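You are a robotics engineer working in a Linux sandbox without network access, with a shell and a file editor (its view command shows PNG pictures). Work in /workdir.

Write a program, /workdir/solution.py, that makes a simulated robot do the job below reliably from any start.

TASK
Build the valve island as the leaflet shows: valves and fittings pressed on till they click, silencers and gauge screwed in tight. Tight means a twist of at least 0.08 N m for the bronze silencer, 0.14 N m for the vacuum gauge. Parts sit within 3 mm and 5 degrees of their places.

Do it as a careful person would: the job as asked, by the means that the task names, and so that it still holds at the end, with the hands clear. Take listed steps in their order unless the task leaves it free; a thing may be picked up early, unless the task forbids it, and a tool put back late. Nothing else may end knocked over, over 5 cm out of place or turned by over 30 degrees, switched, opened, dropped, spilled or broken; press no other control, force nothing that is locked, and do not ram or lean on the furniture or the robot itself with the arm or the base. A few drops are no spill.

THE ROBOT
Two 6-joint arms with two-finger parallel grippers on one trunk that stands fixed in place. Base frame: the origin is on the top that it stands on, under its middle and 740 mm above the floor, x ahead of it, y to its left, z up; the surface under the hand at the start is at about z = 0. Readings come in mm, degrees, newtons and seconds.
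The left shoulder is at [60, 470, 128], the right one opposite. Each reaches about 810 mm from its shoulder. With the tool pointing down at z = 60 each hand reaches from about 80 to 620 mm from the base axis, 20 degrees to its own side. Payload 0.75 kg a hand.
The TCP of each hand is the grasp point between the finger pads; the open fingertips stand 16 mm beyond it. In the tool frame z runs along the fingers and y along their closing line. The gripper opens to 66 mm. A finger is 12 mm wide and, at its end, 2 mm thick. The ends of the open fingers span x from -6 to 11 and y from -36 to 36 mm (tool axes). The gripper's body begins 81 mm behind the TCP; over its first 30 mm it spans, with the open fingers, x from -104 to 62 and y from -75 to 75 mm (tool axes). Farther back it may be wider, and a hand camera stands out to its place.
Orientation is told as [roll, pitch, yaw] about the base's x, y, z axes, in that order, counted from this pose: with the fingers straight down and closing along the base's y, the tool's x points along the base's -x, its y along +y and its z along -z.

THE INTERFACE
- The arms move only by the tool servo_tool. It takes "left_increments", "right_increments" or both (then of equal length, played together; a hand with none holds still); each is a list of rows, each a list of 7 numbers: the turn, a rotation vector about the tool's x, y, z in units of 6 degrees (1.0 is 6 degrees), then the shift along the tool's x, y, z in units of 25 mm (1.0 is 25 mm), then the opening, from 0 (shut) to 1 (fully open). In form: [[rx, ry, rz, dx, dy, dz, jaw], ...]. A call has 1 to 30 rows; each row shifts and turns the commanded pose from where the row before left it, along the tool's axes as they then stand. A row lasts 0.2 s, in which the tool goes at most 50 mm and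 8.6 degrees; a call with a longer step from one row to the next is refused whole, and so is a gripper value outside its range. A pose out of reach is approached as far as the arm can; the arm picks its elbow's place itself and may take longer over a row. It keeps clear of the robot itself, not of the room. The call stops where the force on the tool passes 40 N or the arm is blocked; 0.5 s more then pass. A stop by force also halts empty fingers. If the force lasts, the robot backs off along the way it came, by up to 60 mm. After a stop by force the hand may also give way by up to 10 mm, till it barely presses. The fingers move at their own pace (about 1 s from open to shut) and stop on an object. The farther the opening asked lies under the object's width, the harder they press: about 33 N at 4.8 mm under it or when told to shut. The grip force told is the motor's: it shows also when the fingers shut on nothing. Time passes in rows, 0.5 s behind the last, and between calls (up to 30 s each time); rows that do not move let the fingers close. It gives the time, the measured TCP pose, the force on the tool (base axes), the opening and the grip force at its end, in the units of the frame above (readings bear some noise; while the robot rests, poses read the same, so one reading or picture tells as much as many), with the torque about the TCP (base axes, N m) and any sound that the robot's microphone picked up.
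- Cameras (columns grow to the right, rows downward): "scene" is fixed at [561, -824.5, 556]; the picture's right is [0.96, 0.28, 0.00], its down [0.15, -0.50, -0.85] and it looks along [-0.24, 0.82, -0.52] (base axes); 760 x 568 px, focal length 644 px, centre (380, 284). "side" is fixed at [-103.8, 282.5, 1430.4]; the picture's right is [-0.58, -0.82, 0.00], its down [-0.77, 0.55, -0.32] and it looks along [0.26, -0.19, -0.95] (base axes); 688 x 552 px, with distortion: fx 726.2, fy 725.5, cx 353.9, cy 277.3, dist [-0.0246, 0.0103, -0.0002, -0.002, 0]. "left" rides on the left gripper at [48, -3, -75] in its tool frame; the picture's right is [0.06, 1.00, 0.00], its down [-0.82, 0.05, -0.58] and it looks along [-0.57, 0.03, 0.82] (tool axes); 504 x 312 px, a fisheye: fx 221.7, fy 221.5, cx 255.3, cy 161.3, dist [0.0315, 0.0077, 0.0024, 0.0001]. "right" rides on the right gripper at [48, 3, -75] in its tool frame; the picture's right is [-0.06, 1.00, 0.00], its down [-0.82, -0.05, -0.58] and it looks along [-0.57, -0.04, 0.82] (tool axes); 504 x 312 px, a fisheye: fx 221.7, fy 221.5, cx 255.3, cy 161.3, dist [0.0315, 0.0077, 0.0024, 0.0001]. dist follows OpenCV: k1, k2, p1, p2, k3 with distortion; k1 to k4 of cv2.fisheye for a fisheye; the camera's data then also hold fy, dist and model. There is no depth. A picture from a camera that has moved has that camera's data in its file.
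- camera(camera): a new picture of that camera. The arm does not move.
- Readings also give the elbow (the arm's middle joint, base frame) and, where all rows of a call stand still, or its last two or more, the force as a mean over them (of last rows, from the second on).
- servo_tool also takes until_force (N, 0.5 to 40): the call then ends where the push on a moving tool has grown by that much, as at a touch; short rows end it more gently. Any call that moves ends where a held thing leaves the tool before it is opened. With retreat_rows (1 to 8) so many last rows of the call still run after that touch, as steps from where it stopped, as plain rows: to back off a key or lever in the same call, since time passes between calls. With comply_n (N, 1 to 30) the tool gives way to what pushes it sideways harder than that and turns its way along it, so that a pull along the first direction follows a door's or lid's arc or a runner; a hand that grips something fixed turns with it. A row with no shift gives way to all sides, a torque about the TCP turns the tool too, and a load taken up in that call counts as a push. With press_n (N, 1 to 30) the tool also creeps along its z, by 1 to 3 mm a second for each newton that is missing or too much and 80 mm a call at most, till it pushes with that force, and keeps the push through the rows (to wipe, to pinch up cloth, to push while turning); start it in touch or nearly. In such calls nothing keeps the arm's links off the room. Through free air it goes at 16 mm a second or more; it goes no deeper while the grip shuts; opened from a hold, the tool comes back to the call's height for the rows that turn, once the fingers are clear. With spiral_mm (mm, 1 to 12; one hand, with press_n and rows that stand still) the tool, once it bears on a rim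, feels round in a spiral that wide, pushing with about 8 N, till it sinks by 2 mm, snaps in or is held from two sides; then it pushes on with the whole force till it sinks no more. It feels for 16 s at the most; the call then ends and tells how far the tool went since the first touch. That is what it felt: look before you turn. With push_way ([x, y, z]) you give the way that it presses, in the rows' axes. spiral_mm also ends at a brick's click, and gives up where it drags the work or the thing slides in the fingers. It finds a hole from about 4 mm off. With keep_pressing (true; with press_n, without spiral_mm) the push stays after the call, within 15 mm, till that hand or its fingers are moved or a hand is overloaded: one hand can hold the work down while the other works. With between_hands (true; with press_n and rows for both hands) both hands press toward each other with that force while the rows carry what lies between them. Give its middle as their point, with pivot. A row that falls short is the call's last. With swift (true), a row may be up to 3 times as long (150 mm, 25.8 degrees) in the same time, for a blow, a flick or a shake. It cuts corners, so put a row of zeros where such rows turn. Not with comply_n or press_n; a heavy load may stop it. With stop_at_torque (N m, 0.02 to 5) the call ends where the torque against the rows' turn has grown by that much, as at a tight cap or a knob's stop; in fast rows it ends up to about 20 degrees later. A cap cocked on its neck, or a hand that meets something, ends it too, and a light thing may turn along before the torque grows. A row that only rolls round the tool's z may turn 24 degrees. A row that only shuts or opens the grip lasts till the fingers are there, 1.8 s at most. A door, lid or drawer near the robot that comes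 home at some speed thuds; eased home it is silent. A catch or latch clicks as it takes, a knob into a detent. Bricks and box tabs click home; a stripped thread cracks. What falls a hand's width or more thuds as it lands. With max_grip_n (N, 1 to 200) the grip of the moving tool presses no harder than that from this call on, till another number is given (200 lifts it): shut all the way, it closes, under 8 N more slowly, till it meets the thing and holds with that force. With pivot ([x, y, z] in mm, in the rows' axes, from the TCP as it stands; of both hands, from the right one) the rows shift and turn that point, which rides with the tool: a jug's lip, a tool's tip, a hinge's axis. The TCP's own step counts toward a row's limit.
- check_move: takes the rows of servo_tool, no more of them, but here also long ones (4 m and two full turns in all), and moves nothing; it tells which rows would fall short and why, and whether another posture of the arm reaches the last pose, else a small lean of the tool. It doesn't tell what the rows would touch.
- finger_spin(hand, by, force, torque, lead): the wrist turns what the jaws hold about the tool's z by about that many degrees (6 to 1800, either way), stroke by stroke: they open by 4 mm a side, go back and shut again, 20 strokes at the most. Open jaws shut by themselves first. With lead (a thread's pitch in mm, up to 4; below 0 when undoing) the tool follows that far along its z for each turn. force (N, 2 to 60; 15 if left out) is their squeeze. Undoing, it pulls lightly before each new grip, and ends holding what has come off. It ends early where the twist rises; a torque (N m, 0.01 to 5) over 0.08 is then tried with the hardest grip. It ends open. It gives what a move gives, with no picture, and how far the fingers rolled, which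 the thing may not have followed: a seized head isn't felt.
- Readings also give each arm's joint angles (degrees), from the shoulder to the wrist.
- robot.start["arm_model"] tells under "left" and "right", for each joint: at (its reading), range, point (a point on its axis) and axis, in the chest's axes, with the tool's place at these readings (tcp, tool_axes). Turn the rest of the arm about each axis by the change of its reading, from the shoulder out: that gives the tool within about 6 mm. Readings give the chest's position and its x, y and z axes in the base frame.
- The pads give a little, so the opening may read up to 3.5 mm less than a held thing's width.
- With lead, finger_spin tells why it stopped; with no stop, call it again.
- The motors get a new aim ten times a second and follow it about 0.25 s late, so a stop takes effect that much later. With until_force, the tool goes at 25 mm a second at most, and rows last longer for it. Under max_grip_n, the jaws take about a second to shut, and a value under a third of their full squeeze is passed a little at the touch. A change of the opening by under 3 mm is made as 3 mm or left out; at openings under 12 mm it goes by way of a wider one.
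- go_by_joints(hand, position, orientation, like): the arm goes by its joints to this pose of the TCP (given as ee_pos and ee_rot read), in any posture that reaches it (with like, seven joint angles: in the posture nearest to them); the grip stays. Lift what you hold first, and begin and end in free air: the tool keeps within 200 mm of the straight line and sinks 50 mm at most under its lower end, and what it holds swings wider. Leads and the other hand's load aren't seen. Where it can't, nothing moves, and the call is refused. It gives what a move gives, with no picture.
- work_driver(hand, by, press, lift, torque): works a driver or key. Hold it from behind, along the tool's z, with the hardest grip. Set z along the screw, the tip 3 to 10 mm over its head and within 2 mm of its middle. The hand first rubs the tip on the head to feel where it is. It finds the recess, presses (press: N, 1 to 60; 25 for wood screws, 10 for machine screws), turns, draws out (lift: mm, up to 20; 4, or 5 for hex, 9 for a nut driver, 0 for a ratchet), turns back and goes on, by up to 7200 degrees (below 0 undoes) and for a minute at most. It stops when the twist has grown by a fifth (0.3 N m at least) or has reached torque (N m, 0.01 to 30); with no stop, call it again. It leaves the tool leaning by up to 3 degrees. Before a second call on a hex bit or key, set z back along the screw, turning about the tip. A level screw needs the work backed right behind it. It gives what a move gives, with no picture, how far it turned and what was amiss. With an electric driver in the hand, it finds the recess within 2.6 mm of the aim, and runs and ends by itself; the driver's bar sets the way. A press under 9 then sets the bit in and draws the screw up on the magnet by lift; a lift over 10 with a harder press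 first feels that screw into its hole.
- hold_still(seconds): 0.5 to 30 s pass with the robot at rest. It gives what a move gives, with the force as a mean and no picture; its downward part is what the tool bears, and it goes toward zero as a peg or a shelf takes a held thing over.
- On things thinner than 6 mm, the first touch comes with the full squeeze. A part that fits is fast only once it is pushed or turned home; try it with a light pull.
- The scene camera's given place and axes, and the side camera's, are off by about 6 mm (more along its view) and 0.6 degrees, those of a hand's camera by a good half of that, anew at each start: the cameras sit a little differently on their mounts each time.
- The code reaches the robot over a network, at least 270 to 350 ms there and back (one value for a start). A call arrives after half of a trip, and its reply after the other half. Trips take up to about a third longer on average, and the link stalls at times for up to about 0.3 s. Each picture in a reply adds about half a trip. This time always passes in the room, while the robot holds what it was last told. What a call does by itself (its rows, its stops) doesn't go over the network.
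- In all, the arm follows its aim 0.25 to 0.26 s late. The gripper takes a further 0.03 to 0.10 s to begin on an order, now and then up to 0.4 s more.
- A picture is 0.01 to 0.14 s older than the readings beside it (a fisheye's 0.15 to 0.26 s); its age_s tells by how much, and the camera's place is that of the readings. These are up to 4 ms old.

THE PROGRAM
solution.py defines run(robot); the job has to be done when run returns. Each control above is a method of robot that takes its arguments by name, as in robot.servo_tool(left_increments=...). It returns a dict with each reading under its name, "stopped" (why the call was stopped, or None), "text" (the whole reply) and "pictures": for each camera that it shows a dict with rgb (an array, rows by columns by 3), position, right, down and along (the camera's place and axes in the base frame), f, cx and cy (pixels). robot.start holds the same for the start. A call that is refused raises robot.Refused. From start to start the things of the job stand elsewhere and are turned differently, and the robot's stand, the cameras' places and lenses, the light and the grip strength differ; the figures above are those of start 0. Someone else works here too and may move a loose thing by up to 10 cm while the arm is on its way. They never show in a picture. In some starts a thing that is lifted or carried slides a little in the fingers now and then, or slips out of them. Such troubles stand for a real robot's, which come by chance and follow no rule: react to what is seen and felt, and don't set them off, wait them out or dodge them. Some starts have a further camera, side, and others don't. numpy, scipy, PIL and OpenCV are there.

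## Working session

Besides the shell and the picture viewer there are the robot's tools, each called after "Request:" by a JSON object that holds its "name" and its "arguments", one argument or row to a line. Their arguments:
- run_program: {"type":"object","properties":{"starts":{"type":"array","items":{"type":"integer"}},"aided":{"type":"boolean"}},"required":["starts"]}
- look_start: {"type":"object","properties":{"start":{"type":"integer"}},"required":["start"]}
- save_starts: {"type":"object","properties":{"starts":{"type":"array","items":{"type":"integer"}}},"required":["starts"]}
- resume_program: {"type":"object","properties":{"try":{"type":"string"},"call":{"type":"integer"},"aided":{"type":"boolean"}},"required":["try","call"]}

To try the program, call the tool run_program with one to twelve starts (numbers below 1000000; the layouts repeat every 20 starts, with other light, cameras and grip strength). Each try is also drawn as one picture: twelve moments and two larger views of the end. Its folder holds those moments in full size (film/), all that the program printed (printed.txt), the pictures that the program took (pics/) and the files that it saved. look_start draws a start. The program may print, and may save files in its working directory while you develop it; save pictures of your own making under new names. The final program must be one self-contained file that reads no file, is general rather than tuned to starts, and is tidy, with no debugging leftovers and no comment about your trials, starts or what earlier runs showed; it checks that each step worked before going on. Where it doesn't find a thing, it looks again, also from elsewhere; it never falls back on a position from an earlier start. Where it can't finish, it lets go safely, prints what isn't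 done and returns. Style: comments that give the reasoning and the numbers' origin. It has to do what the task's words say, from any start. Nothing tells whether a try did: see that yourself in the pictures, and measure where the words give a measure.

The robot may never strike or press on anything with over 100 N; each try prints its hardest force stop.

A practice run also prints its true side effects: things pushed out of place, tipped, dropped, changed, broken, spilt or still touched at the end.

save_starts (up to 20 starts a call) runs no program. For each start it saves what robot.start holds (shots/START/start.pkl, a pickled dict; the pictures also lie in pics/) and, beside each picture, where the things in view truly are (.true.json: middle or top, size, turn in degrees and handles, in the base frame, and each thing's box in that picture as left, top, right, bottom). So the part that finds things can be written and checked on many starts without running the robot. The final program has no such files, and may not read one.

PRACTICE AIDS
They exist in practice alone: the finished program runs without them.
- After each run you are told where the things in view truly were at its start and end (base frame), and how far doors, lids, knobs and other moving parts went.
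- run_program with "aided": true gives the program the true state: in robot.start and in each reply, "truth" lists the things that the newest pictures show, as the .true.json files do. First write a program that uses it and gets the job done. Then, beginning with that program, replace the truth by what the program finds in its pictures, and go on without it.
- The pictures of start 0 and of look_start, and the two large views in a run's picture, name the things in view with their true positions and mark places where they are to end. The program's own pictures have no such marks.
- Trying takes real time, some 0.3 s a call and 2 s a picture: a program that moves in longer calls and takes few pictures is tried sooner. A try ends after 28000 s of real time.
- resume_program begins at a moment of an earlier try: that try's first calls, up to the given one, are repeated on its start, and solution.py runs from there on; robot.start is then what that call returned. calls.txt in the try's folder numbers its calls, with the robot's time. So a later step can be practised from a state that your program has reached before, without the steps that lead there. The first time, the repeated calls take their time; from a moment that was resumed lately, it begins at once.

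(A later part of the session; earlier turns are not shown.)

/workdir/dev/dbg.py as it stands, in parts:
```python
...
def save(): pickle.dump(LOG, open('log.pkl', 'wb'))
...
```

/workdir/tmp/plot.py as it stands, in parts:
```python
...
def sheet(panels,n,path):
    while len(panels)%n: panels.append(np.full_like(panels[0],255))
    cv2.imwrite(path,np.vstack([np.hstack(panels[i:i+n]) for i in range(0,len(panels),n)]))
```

View /workdir/tmp/sheet.png

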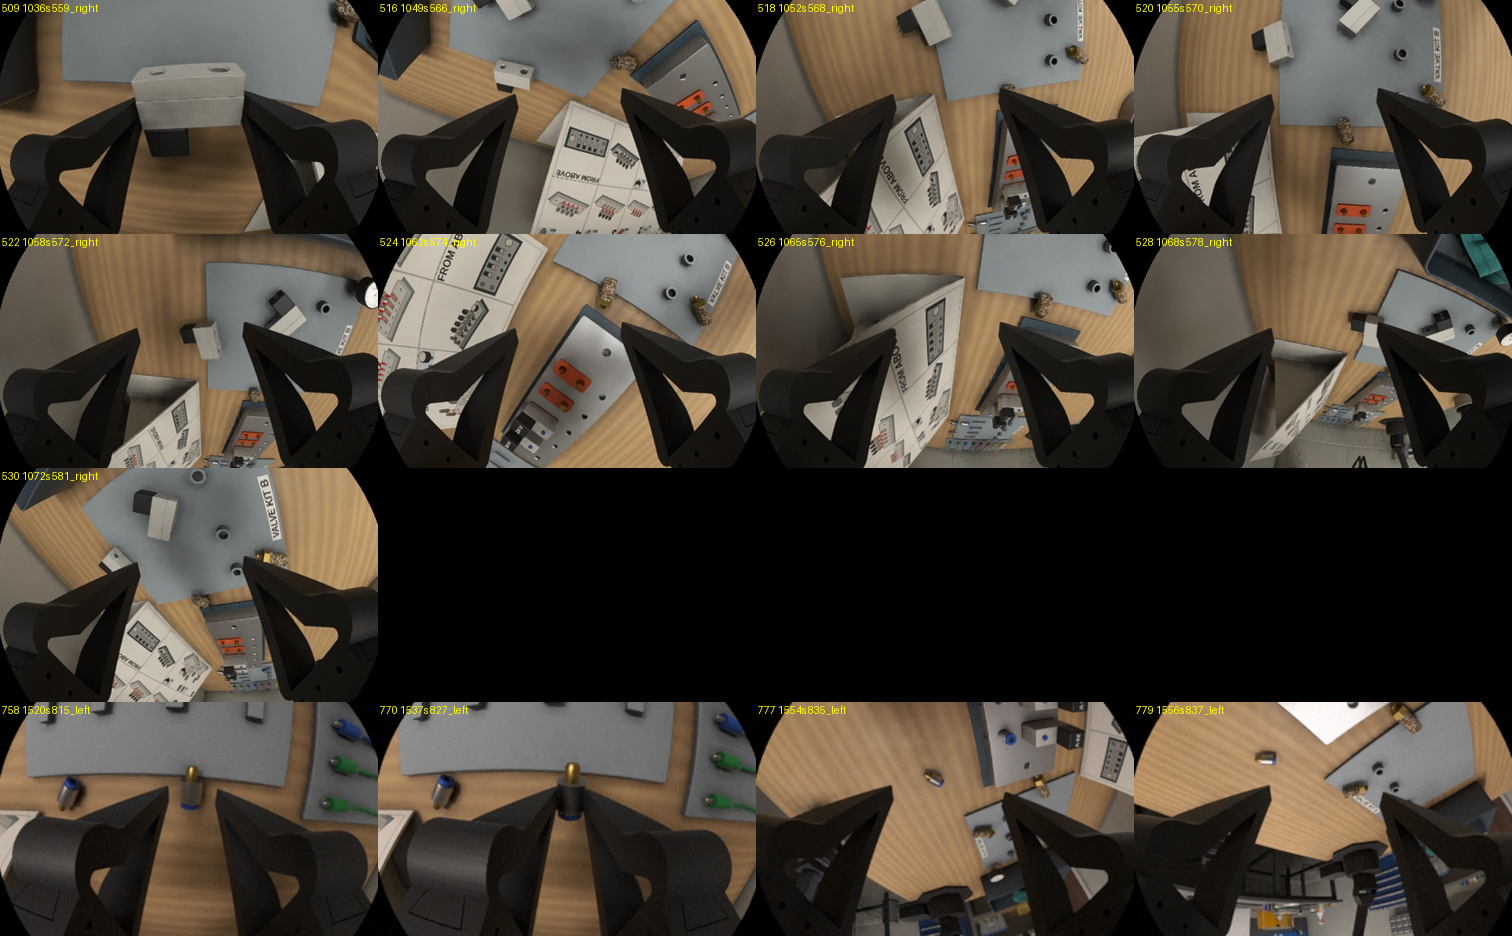

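```bash
cd /workdir && python3 - <<'EOF'
from PIL import Image
P='runs/024_start81/pics/'
import glob
fs=[P+'1201_left.png',P+'1204_left.png',P+'1217_left.png']
fs+= [f for f in sorted(glob.glob(P+'1[23]*_left.png'),key=lambda f:int(f.split('/')[-1].split('_')[0])) if int(f.split('/')[-1].split('_')[0])>1290][:0]
S=Image.new('RGB',(1500,600))
for i,f in enumerate(fs):
    S.paste(Image.open(f).convert('RGB').crop((205,75,330,225)).resize((500,600),Image.LANCZOS),(500*i,0))
S.save('tmp/sheet.png')
EOF
sed -n 1136,1153p runs/024_start81/calls.txt; grep -n "^def track" -A32 src/*.py | cut -d- -f3- | grep -v DBG; grep -n "class Move" -A60 src/h_plan.py | grep -v DBG
```

```text
1136 2122.0 s servo_tool
1137 2123.5 s servo_tool
1138 2123.8 s camera
1139 2125.6 s go_by_joints
1140 2127.5 s servo_tool
1141 2128.7 s servo_tool
1142 2129.8 s servo_tool
1143 2130.9 s servo_tool
1144 2131.9 s servo_tool
1145 2133.2 s servo_tool
1146 2134.4 s servo_tool
1147 2135.7 s servo_tool
1148 2136.8 s servo_tool
1149 2138.2 s servo_tool
1150 2140.5 s servo_tool
1151 2140.9 s camera
1152 2142.9 s servo_tool
1153 2145.3 s servo_tool
src/f_find.py:146:def track(kind, held, view):
    """The pose of a part in the hand, in the tool's frame, and its merit.

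    From where it was, the part can slide and swivel between the fingers, and a round one may be turned any way about
    its axis. It can hardly move across the fingers.
    """
    about, spread = inverse(held) @ shift(*FINGERTIP), np.array([1.5, 0.4, 1.5, 1.5, 5, 1.5])
    if kind.is_round and abs(held[1, 2]) < 0.5:
        about, spread[5] = shift(z=about[2, 3]) @ rot_z(heading(held[1, :2]) - 90), 12
    guess, wide = view.tool @ held, spread * [3, 1, 3, 1, 3, 1]
    pose, merit = refine(kind, guess, [view], spread, about)
    # Edges are caught from 2 mm off, so slides are tried in steps of 3 mm. The colours catch a wide swivel.
    fits = [fit_edges([view], kind.shape, view.tool @ shift(x, 0, z) @ held, spread, (5, 3), about)
            for x, z, _ in grid((-9, 9), (-9, 9), 3) if 0 < np.hypot(x, z) < 10]
    fits = [refine(kind, fit[0], [view], spread, about) for fit in sorted(fits, key=lambda fit: -fit[1])[:4]]
    if max(merit, *(fit[1] for fit in fits)) < 0.7:
        fits.append(locate(kind, jostle(np.tile(guess, (1000, 1, 1)), wide, about), [view], wide, about))
    # Seen end-on, a wrong fit can be up to 0.17 better by chance, and one that leans the other way just as good.
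    gains = [other_merit - merit - 0.008 * angle_between(other[:3, 2], guess[:3, 2]) for other, other_merit in fits]
    if max(gains) > 0.17:
        pose, merit = fits[np.argmax(gains)]
    return inverse(view.tool) @ pose, merit
61:class Move:
62-    """One pick and place.
63-
64-    held is the part's pose in the tool's frame and goal its pose at the end, on the seat or on the bench. cost is that
65-    of the whole chain of moves that this one begins.
66-    """
67-
68-    def __init__(self, part, arm, width, gap, held, goal, to_seat, cost):
69-        self.part, self.arm, self.width, self.gap = part, arm, width, gap
70-        self.held, self.goal, self.to_seat, self.cost = held, goal, to_seat, cost
71-
72-    @property
73-    def load(self):
74-        return apply(self.held, self.part.kind.skin)
75-
76-    def aim(self, goals, room):
77-        """Takes the best of some goals for the part as it is held now. Tells whether any of them can be reached."""
78-        kind = self.part.kind
79-        helds = self.held @ (AZIMUTHS if kind.is_round else kind.twins)
80-        tools = raised(np.array(goals)[:, None] @ np.linalg.inv(helds), kind.drop)
81-        cost, grades = rate(self.arm, tools, self.width, room, kind.travel + 18 if self.to_seat else 25)
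82-        best = np.unravel_index(cost.argmin(), cost.shape)
83-        if np.isfinite(cost[best]):
84-            self.goal, self.held, self.gap = goals[best[0]], helds[best[1]], opening(self.width, grades[best])
85-        return np.isfinite(cost[best])
86-
87-
88-def plan_move(arms, part, seat, room, spots):
89-    """The first move of the cheapest chain that takes a part to a seat, by way of rests on the bench's free spots.
90-
91-    With no seat, the part only goes to one of the spots.
92-    """
93-    def node(pose, lift, least=25, further=0):
94-        costs, tools, grades = zip(*(rate_grips(arm, kind, raised(pose, lift), room, least) for arm in arms))
95-        return lift, np.ravel(np.add(costs, further)), np.concatenate(tools), np.concatenate(grades)
96-
97-    kind = part.kind
98-    nodes = [node(kind.tidy(part.pose), room.sunk(apply(part.pose, kind.skin)))]
99-    if not np.isfinite(nodes[0][1]).any():
100-        return None
101-    if seat is not None:
102-        nodes += [node(seat @ twin, kind.drop, kind.travel + 18, kind.fitting_costs)
103-                  for twin in kind.twins if twin[2, 2] > 0]
104-    seats = len(nodes)
105-    if min([(nodes[0][1] + entry[1]).min() for entry in nodes[1:]], default=np.inf) > REGRIP + 2:
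106-        nodes += [node(pose, kind.drop / 2) for pose in resting_poses(kind, spots)]
107-    costs = np.array([entry[1] for entry in nodes])
108-    hops = np.array([(cost + costs).min(1) for cost in costs]) + REGRIP
109-    np.fill_diagonal(hops, np.inf)
110-    hops[:, 0] = np.inf
111-    to_go = np.full(len(nodes), np.inf)
112-    to_go[1:None if seat is None else seats] = 0
113-    for _ in range(3):
114-        to_go = np.minimum(to_go, (hops + to_go).min(1))
115-    if not np.isfinite(to_go[0]):
116-        return None
117-    following = (hops[0] + to_go).argmin()
118-    index = (costs[0] + costs[following]).argmin()
119-    (sunk, _, picks, grades), (lift, _, puts, _) = nodes[0], nodes[following]
120-    held, width = inverse(picks[index]) @ raised(part.pose, sunk), kind.widths[index % len(kind.grips)]
121-    return Move(part, arms[index // len(kind.grips)], width, opening(width, grades[index]), held,
```

View /workdir/tmp/sheet.png

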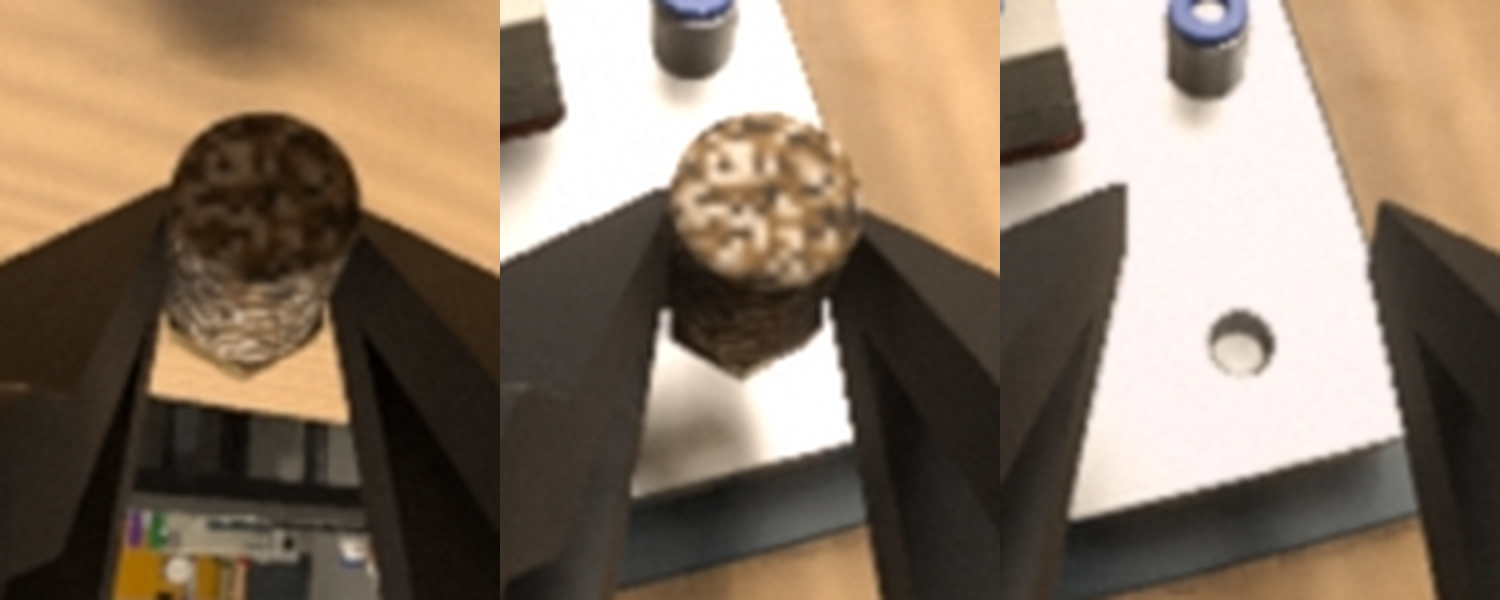

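```bash
cd /workdir && grep -n "silencer" runs/023_start62/printed.txt | head; awk '/silencer/{c++} c>=3' runs/023_start62/printed.txt | head -5; python3 - <<'EOF'
import glob,re
for f in sorted(glob.glob('runs/02[23]_*/printed.txt')):
    L=open(f).read().split('\n')
    out=[]
    for i,l in enumerate(L):
        if 'glance' in l and ('silencer' in l or 'gauge' in l):
            prev=[x for x in L[i-8:i] if 'lower' in x or 'seek' in x]
            if prev and 'tighten' not in ''.join(L[i-4:i]): out.append((prev[-1].strip(),l.strip()))
    for o in out: print(f[5:16],o[0][:70],'|',o[1][:90])
EOF
```

```text
23:  spotted bronze silencer [ 330.35 -453.73   11.28] 0.81
24:  spotted bronze silencer [ 224.15 -432.41   10.36] 0.78
454:    examine bronze silencer 0.89 [ 329.82 -453.57   12.08] 1.3
457:MOVE bronze silencer 0 right bench cost 21.6 46 55 leans [30.  0.] t 1587.3
473:    examine bronze silencer 0.87 [216.68   5.77   9.89] 4.7
474:MOVE bronze silencer 0 left seat cost 12.0 19 31 leans [42. 50.] t 1577.1
490:    on seat bronze silencer 1 0.87 [ 0.21 -0.82  2.11 -0.84  0.41 33.16]
495:SCREW bronze silencer left 320 [1.79 0.54 2.03] t 1725.1
511:    on seat bronze silencer 1 0.72 [ 0.48  0.51 -0.45  1.25 -0.61 30.97]
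514:    examine bronze silencer 0.93 [ 224.05 -432.62   10.49] 0.8
    examine bronze silencer 0.89 [ 329.82 -453.57   12.08] 1.3
      near tote 0.37 [0.54 1.46 0.34]
      near right tray 0.82 [-1.5  -0.68  1.06]
MOVE bronze silencer 0 right bench cost 21.6 46 55 leans [30.  0.] t 1587.3
    hover 0.97 0.4
```

```bash
cd /workdir && python3 - <<'EOF'
import glob,re
for f in sorted(glob.glob('runs/02[123]_*/printed.txt')):
    L=open(f).read().split('\n')
    out=[]
    for i,l in enumerate(L):
        if 'on seat' in l and ('silencer' in l or 'gauge' in l):
            prev=[x for x in L[i-3:i] if 'lower' in x or 'after seek' in x]
            if prev: 
                z=re.findall(r'-?\d+\.\d*',prev[-1]); s=re.findall(r'-?\d+\.\d*',l)
                out.append('%s%s z%s f%s seen %s'%(l.split()[3][0],'S' if 'seek' in prev[-1] else '',z[2],z[5] if len(z)>5 else '',s[3]))
    print(f[5:16],' | '.join(out))
EOF
```

```text
021_start40 
021_start41 
021_start42 
021_start43 s z4.33 f3.7 seen 3.33 | s z0.23 f1.5 seen 2.69 | g z3.04 f17.2 seen 3.43
021_start44 s z3.39 f6.9 seen 2.93 | s z2.59 f6.1 seen 3.25 | g z3.32 f17.4 seen 3.52
021_start45 s z3.04 f7.9 seen 2.93 | s z5.11 f11.2 seen 2.01 | g z3.62 f17.4 seen 3.5
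021_start46 s z3.83 f7.3 seen 1.6 | s z4. f10.4 seen 2.53 | g z3.51 f19.1 seen 3.37
021_start47 
021_start48 s z1.97 f7.8 seen 0.7 | s z3.52 f12.9 seen 1.6 | g z4.2 f5.7 seen 3.82
021_start49 s z2.7 f10.1 seen 1.97 | s z2.63 f11.8 seen 2.7 | g z3.34 f11.7 seen 3.27
021_start50 
021_start51 s z4.01 f8.3 seen 3.49 | sS z3.84 f0.4 seen 3.55 | g z3.22 f17.1 seen 3.22
022_start52 s z2.93 f5.7 seen 2.62 | s z1.53 f10.5 seen 2.78 | g z4.15 f19. seen 4.33
022_start53 s z3.07 f13.2 seen 2.88 | s z3.56 f9. seen 3.16 | g z3.68 f15. seen 3.32
022_start54 s z1.42 f10.7 seen 0.55 | s z2.36 f9.8 seen 3.48 | g z3.82 f17.3 seen 3.45
022_start55 s z3.81 f5.2 seen 2.71 | s z2.99 f7.1 seen 2.11 | g z4.17 f15.3 seen 3.91
022_start56 s z2.43 f10.4 seen 0.82 | s z2.6 f9.6 seen 2.57 | g z3.87 f17.3 seen 3.57
022_start57 s z2.7 f8.5 seen 3.03 | s z3.44 f8.5 seen 2.99 | gS z3.14 f-2.4 seen 3.22
022_start58 sS z2.39 f-2.7 seen 2.97 | sS z2.7 f-1.4 seen 3.89 | g z3.66 f19.1 seen 3.59
022_start59 s z2.92 f6.7 seen 3.26 | sS z2.91 f1. seen 2.95 | g z4.35 f15.5 seen 4.02
022_start60 s z2.81 f8.6 seen 0.81 | g z2.89 f8.1 seen 2.91
022_start61 sS z3.16 f-0.8 seen 1.4 | sS z2.37 f1.2 seen 0.86 | g z4.42 f13.3 seen 4.32
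023_start62 s z4.45 f12.5 seen 2.11 | s z4.59 f14.5 seen 1.49 | g z3.98 f17.6 seen 3.84
023_start63 s z3.71 f8.4 seen 3.69 | s z3.04 f9.5 seen 2.22 | g z3.14 f16.4 seen 3.7
023_start64 s z2.97 f11.4 seen 2.97 | s z2.69 f5.4 seen 3.06 | g z3.51 f12.5 seen 3.37
023_start65 s z3.07 f10.3 seen 2.65 | s z2.12 f5.4 seen 2.95 | g z3.75 f17.2 seen 3.8
023_start66 s z4.85 f9.6 seen 1.36 | s z4.72 f14. seen 2.38 | g z3.76 f15.8 seen 3.61
023_start67 s z4.76 f13.8 seen 0.75 | s z3.02 f14.4 seen 3.31 | g z3.94 f-0.8 seen 3.78
023_start68 s z1.13 f8.5 seen 0.35 | sS z2.56 f0.3 seen 1.16 | g z3.51 f14.2 seen 3.51
023_start69 s z3.43 f10.3 seen 1.88 | s z1.85 f12.2 seen 2.4 | g z3.39 f15.2 seen 3.39
023_start70 s z3.87 f8. seen 1.2 | s z3.61 f12.4 seen 3.2 | g z3.46 f14.1 seen 3.57
023_start71 s z3.42 f13.3 seen 3.31 | s z3.4 f9.3 seen 2.99 | g z3.1 f16.6 seen 3.22
```

```bash
cd /workdir && grep -B7 -A3 "can't come near" runs/02[0-3]_*/printed.txt | cut -c1-330
```

```text
runs/020_start21/printed.txt-    hover 1.15 0.9
runs/020_start21/printed.txt-      funnel [-0.49 -0.46 -0.07] [ 0.18 -0.12  0.21]
runs/020_start21/printed.txt-    down [-0.06 -1.1   0.16] [0.3 1.5 1. ]
runs/020_start21/printed.txt-    shut 55.4 56.0 [-0.59 -1.53 -0.54]
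runs/020_start21/printed.txt-    in hand 1.12 [0.18 0.08 0.4 ] tilt 0.4 55.4
runs/020_start21/printed.txt-    in hand 0.62 [0.71 0.41 2.46] tilt 2.5 55.3
runs/020_start21/printed.txt-    block 0.65 [ 0.15  0.36  0.05 -0.09 -0.04  0.02]
runs/020_start21/printed.txt:Trouble: the arm can't come near.
runs/020_start21/printed.txt-    in hand 0.62 [1.29 0.32 0.98] tilt 4.5 55.3
runs/020_start21/printed.txt-    set 2.259858112653909 [-0.2 -3.6  3.8]
runs/020_start21/printed.txt-    follow block 0.71 [ 0.35 -0.41  0.08  0.19  0.2   0.19]
--
runs/023_start63/printed.txt-      funnel [-0.51 -0.49 -0.37] [-0.03 -0.01  0.23]
runs/023_start63/printed.txt-    lower [-0.27  0.26  2.78] [0.  0.4 1.5]
runs/023_start63/printed.txt-    lower [ 0.05  0.03 -0.06] [ 1.4 -0.6  2.1]
runs/023_start63/printed.txt-    shut 55.8 56 [-0.46  0.74 -1.64]
runs/023_start63/printed.txt-    in hand 1.31 [-0.62 -0.18  1.17] tilt 2.5 55.8
runs/023_start63/printed.txt-    in hand 1.05 [ 1.02  0.16 -0.98] tilt 5.1 55.8
runs/023_start63/printed.txt-    block 0.75 [-0.46 -0.54  0.07  0.13  0.04 -0.09]
runs/023_start63/printed.txt:Trouble: the arm can't come near.
runs/023_start63/printed.txt-    in hand 1.2 [-0.04 -0.02  2.87] tilt 7.5 55.8
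runs/023_start63/printed.txt-    lower [ 0.04 -0.04  2.39] [ 0.5 -0.3  1.7]
runs/023_start63/printed.txt-    lower [-0.05 -0.34  0.39] [-0.2  0.4  2.4]
```

```bash
cd /workdir && sed -n 1,59p src/b_arm.py; sed -n 1,60p src/h_plan.py; sed -n 1,112p src/e_room.py | grep -v DBG
```

```text
# ---------------------------------------------------------------- the arms

# Link lengths as robot.start["arm_model"] gives them. Its third joint is fixed and left out.
UPPER_ARM = np.array([59.55, 0.0, 300.0])
FOREARM, WRIST_TO_TCP = 300.0, 199.7
# The joints' ranges less 4 degrees, cut so that the arm is never quite stretched or folded, nor its wrist straight.
JOINT_LOW = np.array([-171.0, -100, 30, -130, 12, -171])
JOINT_HIGH = np.array([171.0, 66, 160, 130, 122, 171])
FOLDED = 150        # with the elbow bent farther, the hand may meet the arm's own foot
SIGN = {"left": -1, "right": 1}         # the left arm counts its waist and its two rolls the other way round
FULL_GAP = 66.0
FINGERTIP = np.array([3.4, 0.0, 15.3])      # in the tool's frame: the tips lie a little to the camera's side of the TCP


def shoulder_of(side):
    return np.array([60.0, -470.0 * SIGN[side], 128.0])


def links(side, q):
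    """The frames of the upper arm (at the shoulder), the forearm (at the elbow), the wrist and the tool."""
    s = SIGN[side]
    upper = shift(*shoulder_of(side)) @ rot_z(s * q[0]) @ rot_y(q[1])
    fore = upper @ shift(*UPPER_ARM) @ rot_y(q[2])
    wrist = fore @ shift(z=FOREARM) @ rot_z(s * q[3])
    return upper, fore, wrist, wrist @ rot_y(q[4]) @ rot_z(s * q[5]) @ shift(z=WRIST_TO_TCP)


def forward(side, q):
    return links(side, q)[3]


def jacobian(side, q):
    """Columns: the TCP's shift (mm) and the tool's turn (degrees) for a degree of each joint."""
    upper, fore, wrist, tool = links(side, q)
    s = SIGN[side]
    axes = np.array([[0, 0, s], upper[:3, 1], fore[:3, 1], s * wrist[:3, 2], wrist[:3, 1], s * tool[:3, 2]])
    points = np.array([f[:3, 3] for f in (upper, upper, fore, wrist, wrist, wrist)])
    return np.vstack([np.radians(np.cross(axes, tool[:3, 3] - points)).T, axes.T])


def backward(side, tools):
    """Joint angles (elbow up, wrist not flipped) for one tool pose or a stack of them; NaN where out of reach."""
    s = SIGN[side]
    wrist = tools[..., :3, 3] - WRIST_TO_TCP * tools[..., :3, 2] - shoulder_of(side)
    waist = np.arctan2(wrist[..., 1], wrist[..., 0])
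    upper, crook = np.linalg.norm(UPPER_ARM), np.arctan2(UPPER_ARM[0], UPPER_ARM[2])
    cos_bend = ((wrist ** 2).sum(-1) - upper ** 2 - FOREARM ** 2) / (2 * upper * FOREARM)
    bend = np.arccos(np.where(np.abs(cos_bend) < 1, cos_bend, np.nan))
    lean = (np.arctan2(np.hypot(wrist[..., 0], wrist[..., 1]), wrist[..., 2])
            - np.arctan2(FOREARM * np.sin(bend), upper + FOREARM * cos_bend))
    cw, sw, cp, sp = np.cos(waist), np.sin(waist), np.cos(lean + bend), np.sin(lean + bend)
    fore = np.stack([np.stack(row, -1) for row in
                     ((cw * cp, sw * cp, -sp), (-sw, cw, 0 * cw), (cw * sp, sw * sp, cp))], -2)
    m = fore @ tools[..., :3, :3]
    return np.degrees(np.stack([s * waist, lean - crook, bend + crook, s * np.arctan2(m[..., 1, 2], m[..., 0, 2]),
                                np.arccos(np.clip(m[..., 2, 2], -1, 1)),
                                s * np.arctan2(m[..., 2, 1], -m[..., 2, 0])], -1))


# ---------------------------------------------------------------- choosing grips

AZIMUTHS = np.array([rot_z(angle) for angle in range(0, 360, 15)])
REGRIP = 5.0        # what a further move costs, on the scale of rate()


def way_out(tools):
    """The steepest way up on which the open fingers slide past what lies between them."""
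    closing = tools[..., :3, 1]
    return unit(UP - closing * closing[..., 2:])


def hover_height(room, tools, gap, load=None, least=25):
    """How far above each pose the hand is free to swing. Beside a wall or the robot's post no height is enough."""
    heights = -room.spare(tools, gap, Room.HOVER, load)
    return np.maximum(least, np.where(heights < 200, heights, 70))


def rate(arm, tools, widths, room, least=25):
    """What it costs to grip or let go at each tool pose (inf where it can't be done), and its grade of clearance."""
    lean = angle_between(tools[..., :3, 2], -UP)
    tilt = np.degrees(np.arcsin(np.clip(np.abs(tools[..., 2, 1]), 0, 1)))       # of the closing line
    q = arm.joints_for(tools)
    usable = (lean < 62) & (tilt < 40) & room.allows(arm, q)
    grades = np.zeros(usable.shape, int)
    for width in np.unique(widths):
        these = usable & (widths == width)
        grades[these] = room.grade(tools[these], width)
        these &= grades > 0
        hover = raised(tools[these], hover_height(room, tools[these], opening(width, 4), least=least) + 5)
        grades[these] *= room.allows(arm, arm.joints_for(hover)) & room.clear(hover, opening(width, 4), Room.HOVER)
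    # Beside tight room, what costs is a tool that leans far, a stretched or folded arm, and joints near their limits.
    cost = (np.array([np.inf, 11, 6, 2, 0])[grades] + (lean / 45) ** 4 + (lean / 45) ** 2 + (tilt / 12) ** 2
            + np.maximum(50 - q[..., 2], 0) / 8 + np.maximum(q[..., 2] - 135, 0) / 6 + np.maximum(q[..., 2] - FOLDED, 0)
            + np.maximum(q[..., 4] - 112, 0) / 8 + np.maximum(30 - q[..., 4], 0) / 8
            + (q[..., 3] / 80) ** 2 + (q[..., 5] / 160) ** 4)
    for failed in arm.failures:
        cost += 4 * ((np.linalg.norm(tools[..., :3, 3] - failed[:3, 3], axis=-1) < 12)
                     & ((tools[..., :3, :3] * failed[:3, :3]).sum((-1, -2)) > 2.85))        # within 22 degrees
    return np.where(grades > 0, cost, np.inf), grades


def rate_grips(arm, kind, pose, room, least=25):
    """The cost, tool pose and grade of each of a kind's grips with the part at pose.

    A round part can be gripped from any side, and the best side is taken.
    """
    tools = pose @ (AZIMUTHS if kind.is_round else AZIMUTHS[:1])[:, None] @ kind.grips
    cost, grades = rate(arm, tools, kind.widths, room, least)
    side, index = cost.argmin(0), np.arange(len(kind.grips))
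    return cost[side, index] + kind.costs, tools[side, index], grades[side, index]


def resting_poses(kind, spots):
    return [kind.tidy(shift(*spot) @ rot_z(yaw) @ rest)
            for spot in spots for rest in kind.rests for yaw in range(0, 360, 30)]




# ---------------------------------------------------------------- keeping clear

def opening(width, grade):
    """How far to open for a part; the more room there is, the wider."""
    return min(FULL_GAP, width + max(5, 3 * grade))


class Room:
    """All that stands on the bench as a map of heights. What is clear at one height is then clear above it, too."""

    CELL, CORNER, CELLS = 2.0, np.array([-200.0, -1000.0]), (520, 1000)
    # Margins (mm): of the fingers sideways and downward, then of the rest of the hand. The least lets a fingertip
    # graze. Long moves stray by up to a centimetre, and so keep the widest.
    GRADES = ((0, -0.7, 3, 2), (2, 0.4, 4, 3), (4, 0.5, 6, 6), (6, 0.5, 10, 10))
    HOVER, ALONGSIDE, UNDER_WAY = (10, 6, 10, 10), (14, 18, 4, 20), (14, 18, 20, 20)

    def __init__(self, ground, bodies):
        """ground is a height or a map of heights; bodies are the corners of convex things that stand on it."""
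        self.heights, self.grown = np.full(self.CELLS, ground, np.float32), {}
        for corners in bodies:
            cells = (corners[:, :2] - self.CORNER) / self.CELL
            first = np.clip(np.floor(cells.min(0)), 0, np.array(self.CELLS) - 1).astype(int)
            covered = np.zeros(np.clip(np.ceil(cells.max(0)) + 1, 1, self.CELLS).astype(int) - first, np.uint8)
            cv2.fillConvexPoly(covered, cv2.convexHull(np.int32((cells - first)[:, ::-1] * 8)), 1, shift=3)
            i, j = (np.argwhere(covered) + first).T
            roofs = ConvexHull(corners, qhull_options="QJ").equations
            roofs = np.unique(roofs[roofs[:, 2] > 0.3].round(4), axis=0)
            tops = -((np.c_[i, j] * self.CELL + self.CORNER) @ roofs[:, :2].T + roofs[:, 3]) / roofs[:, 2]
            self.heights[i, j] = np.maximum(self.heights[i, j], tops.min(1, initial=corners[:, 2].max()))

    @classmethod
    def places(cls, z=0.0):
        """The middles of all cells."""
        return np.dstack([np.indices(cls.CELLS).transpose(1, 2, 0) * cls.CELL + cls.CORNER, np.full(cls.CELLS, z)])

    def height(self, points, margin=0):
        """The greatest height within margin of each point, or with a negative margin the least."""
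        if margin not in self.grown:
            reach = np.arange(-int(abs(margin) / self.CELL), int(abs(margin) / self.CELL) + 1) * self.CELL
            disc = np.uint8(np.hypot(reach, reach[:, None]) < abs(margin) + 0.9)
            self.grown[margin] = (cv2.erode if margin < 0 else cv2.dilate)(self.heights, disc)
        i, j = (np.clip((points[..., k] - self.CORNER[k]) / self.CELL + 0.5, 0, self.CELLS[k] - 1).astype(int)
                for k in (0, 1))
        return self.grown[margin][i, j]

    def floor(self, points):
        """The height that a part at each point would lie on: narrow things such as sockets don't count."""
        if "floor" not in self.grown:
            self.grown["floor"] = cv2.morphologyEx(self.heights, cv2.MORPH_OPEN, np.ones((13, 13)))
        return self.height(points, "floor")

    def sunk(self, points):
        """How deep a resting body's points seem to lie in what bears it. Measured heights err by up to 3 mm."""
        return float(np.clip((self.height(points, -4) - points[:, 2]).max(), -1.5, 3))

    def headroom(self, tools, points, margin):
        """For each pose, how far points that ride with it stay above all within margin of them."""
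        found = []
        for part in np.array_split(np.float32(tools).reshape(-1, 4, 4), np.size(tools) // 4000 + 1):
            placed = np.float32(points) @ part[:, :3, :3].transpose(0, 2, 1) + part[:, None, :3, 3]
            found.append((placed[..., 2] - self.height(placed, margin)).min(1))
        return np.concatenate(found)

    def spare(self, tools, gap, margins, load=None):
        """For each tool pose, how far the hand (and the points of its load) could sink and still keep the margins."""
        fingers = np.vstack(both_fingers(FINGER_SKIN, gap) + ([] if load is None else [load]))
        return np.minimum(self.headroom(tools, HAND_SKIN, margins[2]) - margins[3],
                          self.headroom(tools, fingers, margins[0]) - margins[1])

    def clear(self, tools, gap, margins, load=None):
        return self.spare(tools, gap, margins, load) > 0

    def knee_is_free(self, arm, q):
        """An upper arm that leans back puts its knee, 300 mm up and 80 mm thick, behind the shoulder."""
        waist, lean = np.radians(np.nan_to_num([SIGN[arm.side] * q[..., 0], q[..., 1]]))
        upper_arm = np.stack([np.sin(lean) * np.cos(waist), np.sin(lean) * np.sin(waist), np.cos(lean)], -1)
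        knee = shoulder_of(arm.side) + 300 * upper_arm
        return self.height(knee, 56) < knee[..., 2]

    def allows(self, arm, q):
        return ((q >= JOINT_LOW) & (q <= JOINT_HIGH)).all(-1) & self.knee_is_free(arm, q)

    def grade(self, tools, width):
        """For each tool pose the best grade of clearance (0 for none) that it keeps while it closes on a width."""
        grades = np.where(self.clear(tools, width, self.GRADES[0]), 0, -1)
        for number, margins in enumerate(self.GRADES):
            left = np.flatnonzero(grades == number)
            grades[left] += self.clear(tools[left], opening(width, number + 1), margins)
        return grades.clip(0)

    def route(self, arm, goal, gaps, load):
        """The joint angles to pass on the way to goal: while rising as far as is needed, crossing, and coming down."""
        def is_clear(start, end, margins, skip=0):
            count = int(np.abs((end - start) * [1, 1, 1, 0.5, 0.5, 0.3]).max() / 1.5) + 2 + skip
            path = np.linspace(start, end, count)[skip:]
            tools = np.array([forward(arm.side, q + arm.offset) for q in path])
            return (self.knee_is_free(arm, path[2:-2]).all()
                    and all(self.clear(tools, gap, margins, load).all() for gap in gaps))

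        def lifted(q):
            """The postures straight above q; where the arm can't keep the tool's lean, shoulder or elbow lift it."""
            tool, found = forward(arm.side, q + arm.offset), {0: q}
            for lift in (20, 40, 70, 110, 160, 230):
                bent = q - [[0, lift / 7, 0, 0, 0, 0], [0, 0, lift / 5, 0, 0, 0]]
                choices = np.vstack([arm.joints_for(shift(z=lift) @ tool), bent.clip(JOINT_LOW, JOINT_HIGH)])
                choices = choices[self.allows(arm, choices) & (np.abs(choices - q).max(1) < 60)]
                found.update({lift: choice for choice in choices[:1]})
            return found

        # Lifting is no help against a wall, so there the way leads round by some posture to the side.
```

```bash
cd /workdir && python3 - <<'EOF'
import re
for s in (80,81):
    calls=[l.split() for l in open('/workdir/runs/024_start%d/calls.txt'%s)]
    seq=''.join({'camera':'C','servo_tool':'.','go_by_joints':'j'}.get(c[3],'?') for c in calls)
    for m in re.finditer(r'Cj\.{3,5}C\.C',seq):
        print(s,[' '.join(c) for c in calls[m.start():m.start()+7]])
EOF
cp solution.py tmp/solution_024.py
cat > solution.py <<'EOF'
def run(robot):
    print(robot.start["text"])
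EOF
```

```text
80 ['863 1570.3 s camera', '864 1571.8 s go_by_joints', '865 1572.9 s servo_tool', '866 1573.9 s servo_tool', '867 1576.2 s servo_tool', '868 1581.3 s servo_tool', '869 1584.3 s servo_tool']
81 ['945 1760.9 s camera', '946 1762.4 s go_by_joints', '947 1763.6 s servo_tool', '948 1764.6 s servo_tool', '949 1766.6 s servo_tool', '950 1769.5 s servo_tool', '951 1769.8 s camera']
81 ['1089 2036.3 s camera', '1090 2037.7 s go_by_joints', '1091 2038.9 s servo_tool', '1092 2039.9 s servo_tool', '1093 2041.8 s servo_tool', '1094 2044.4 s servo_tool', '1095 2044.8 s camera']
```

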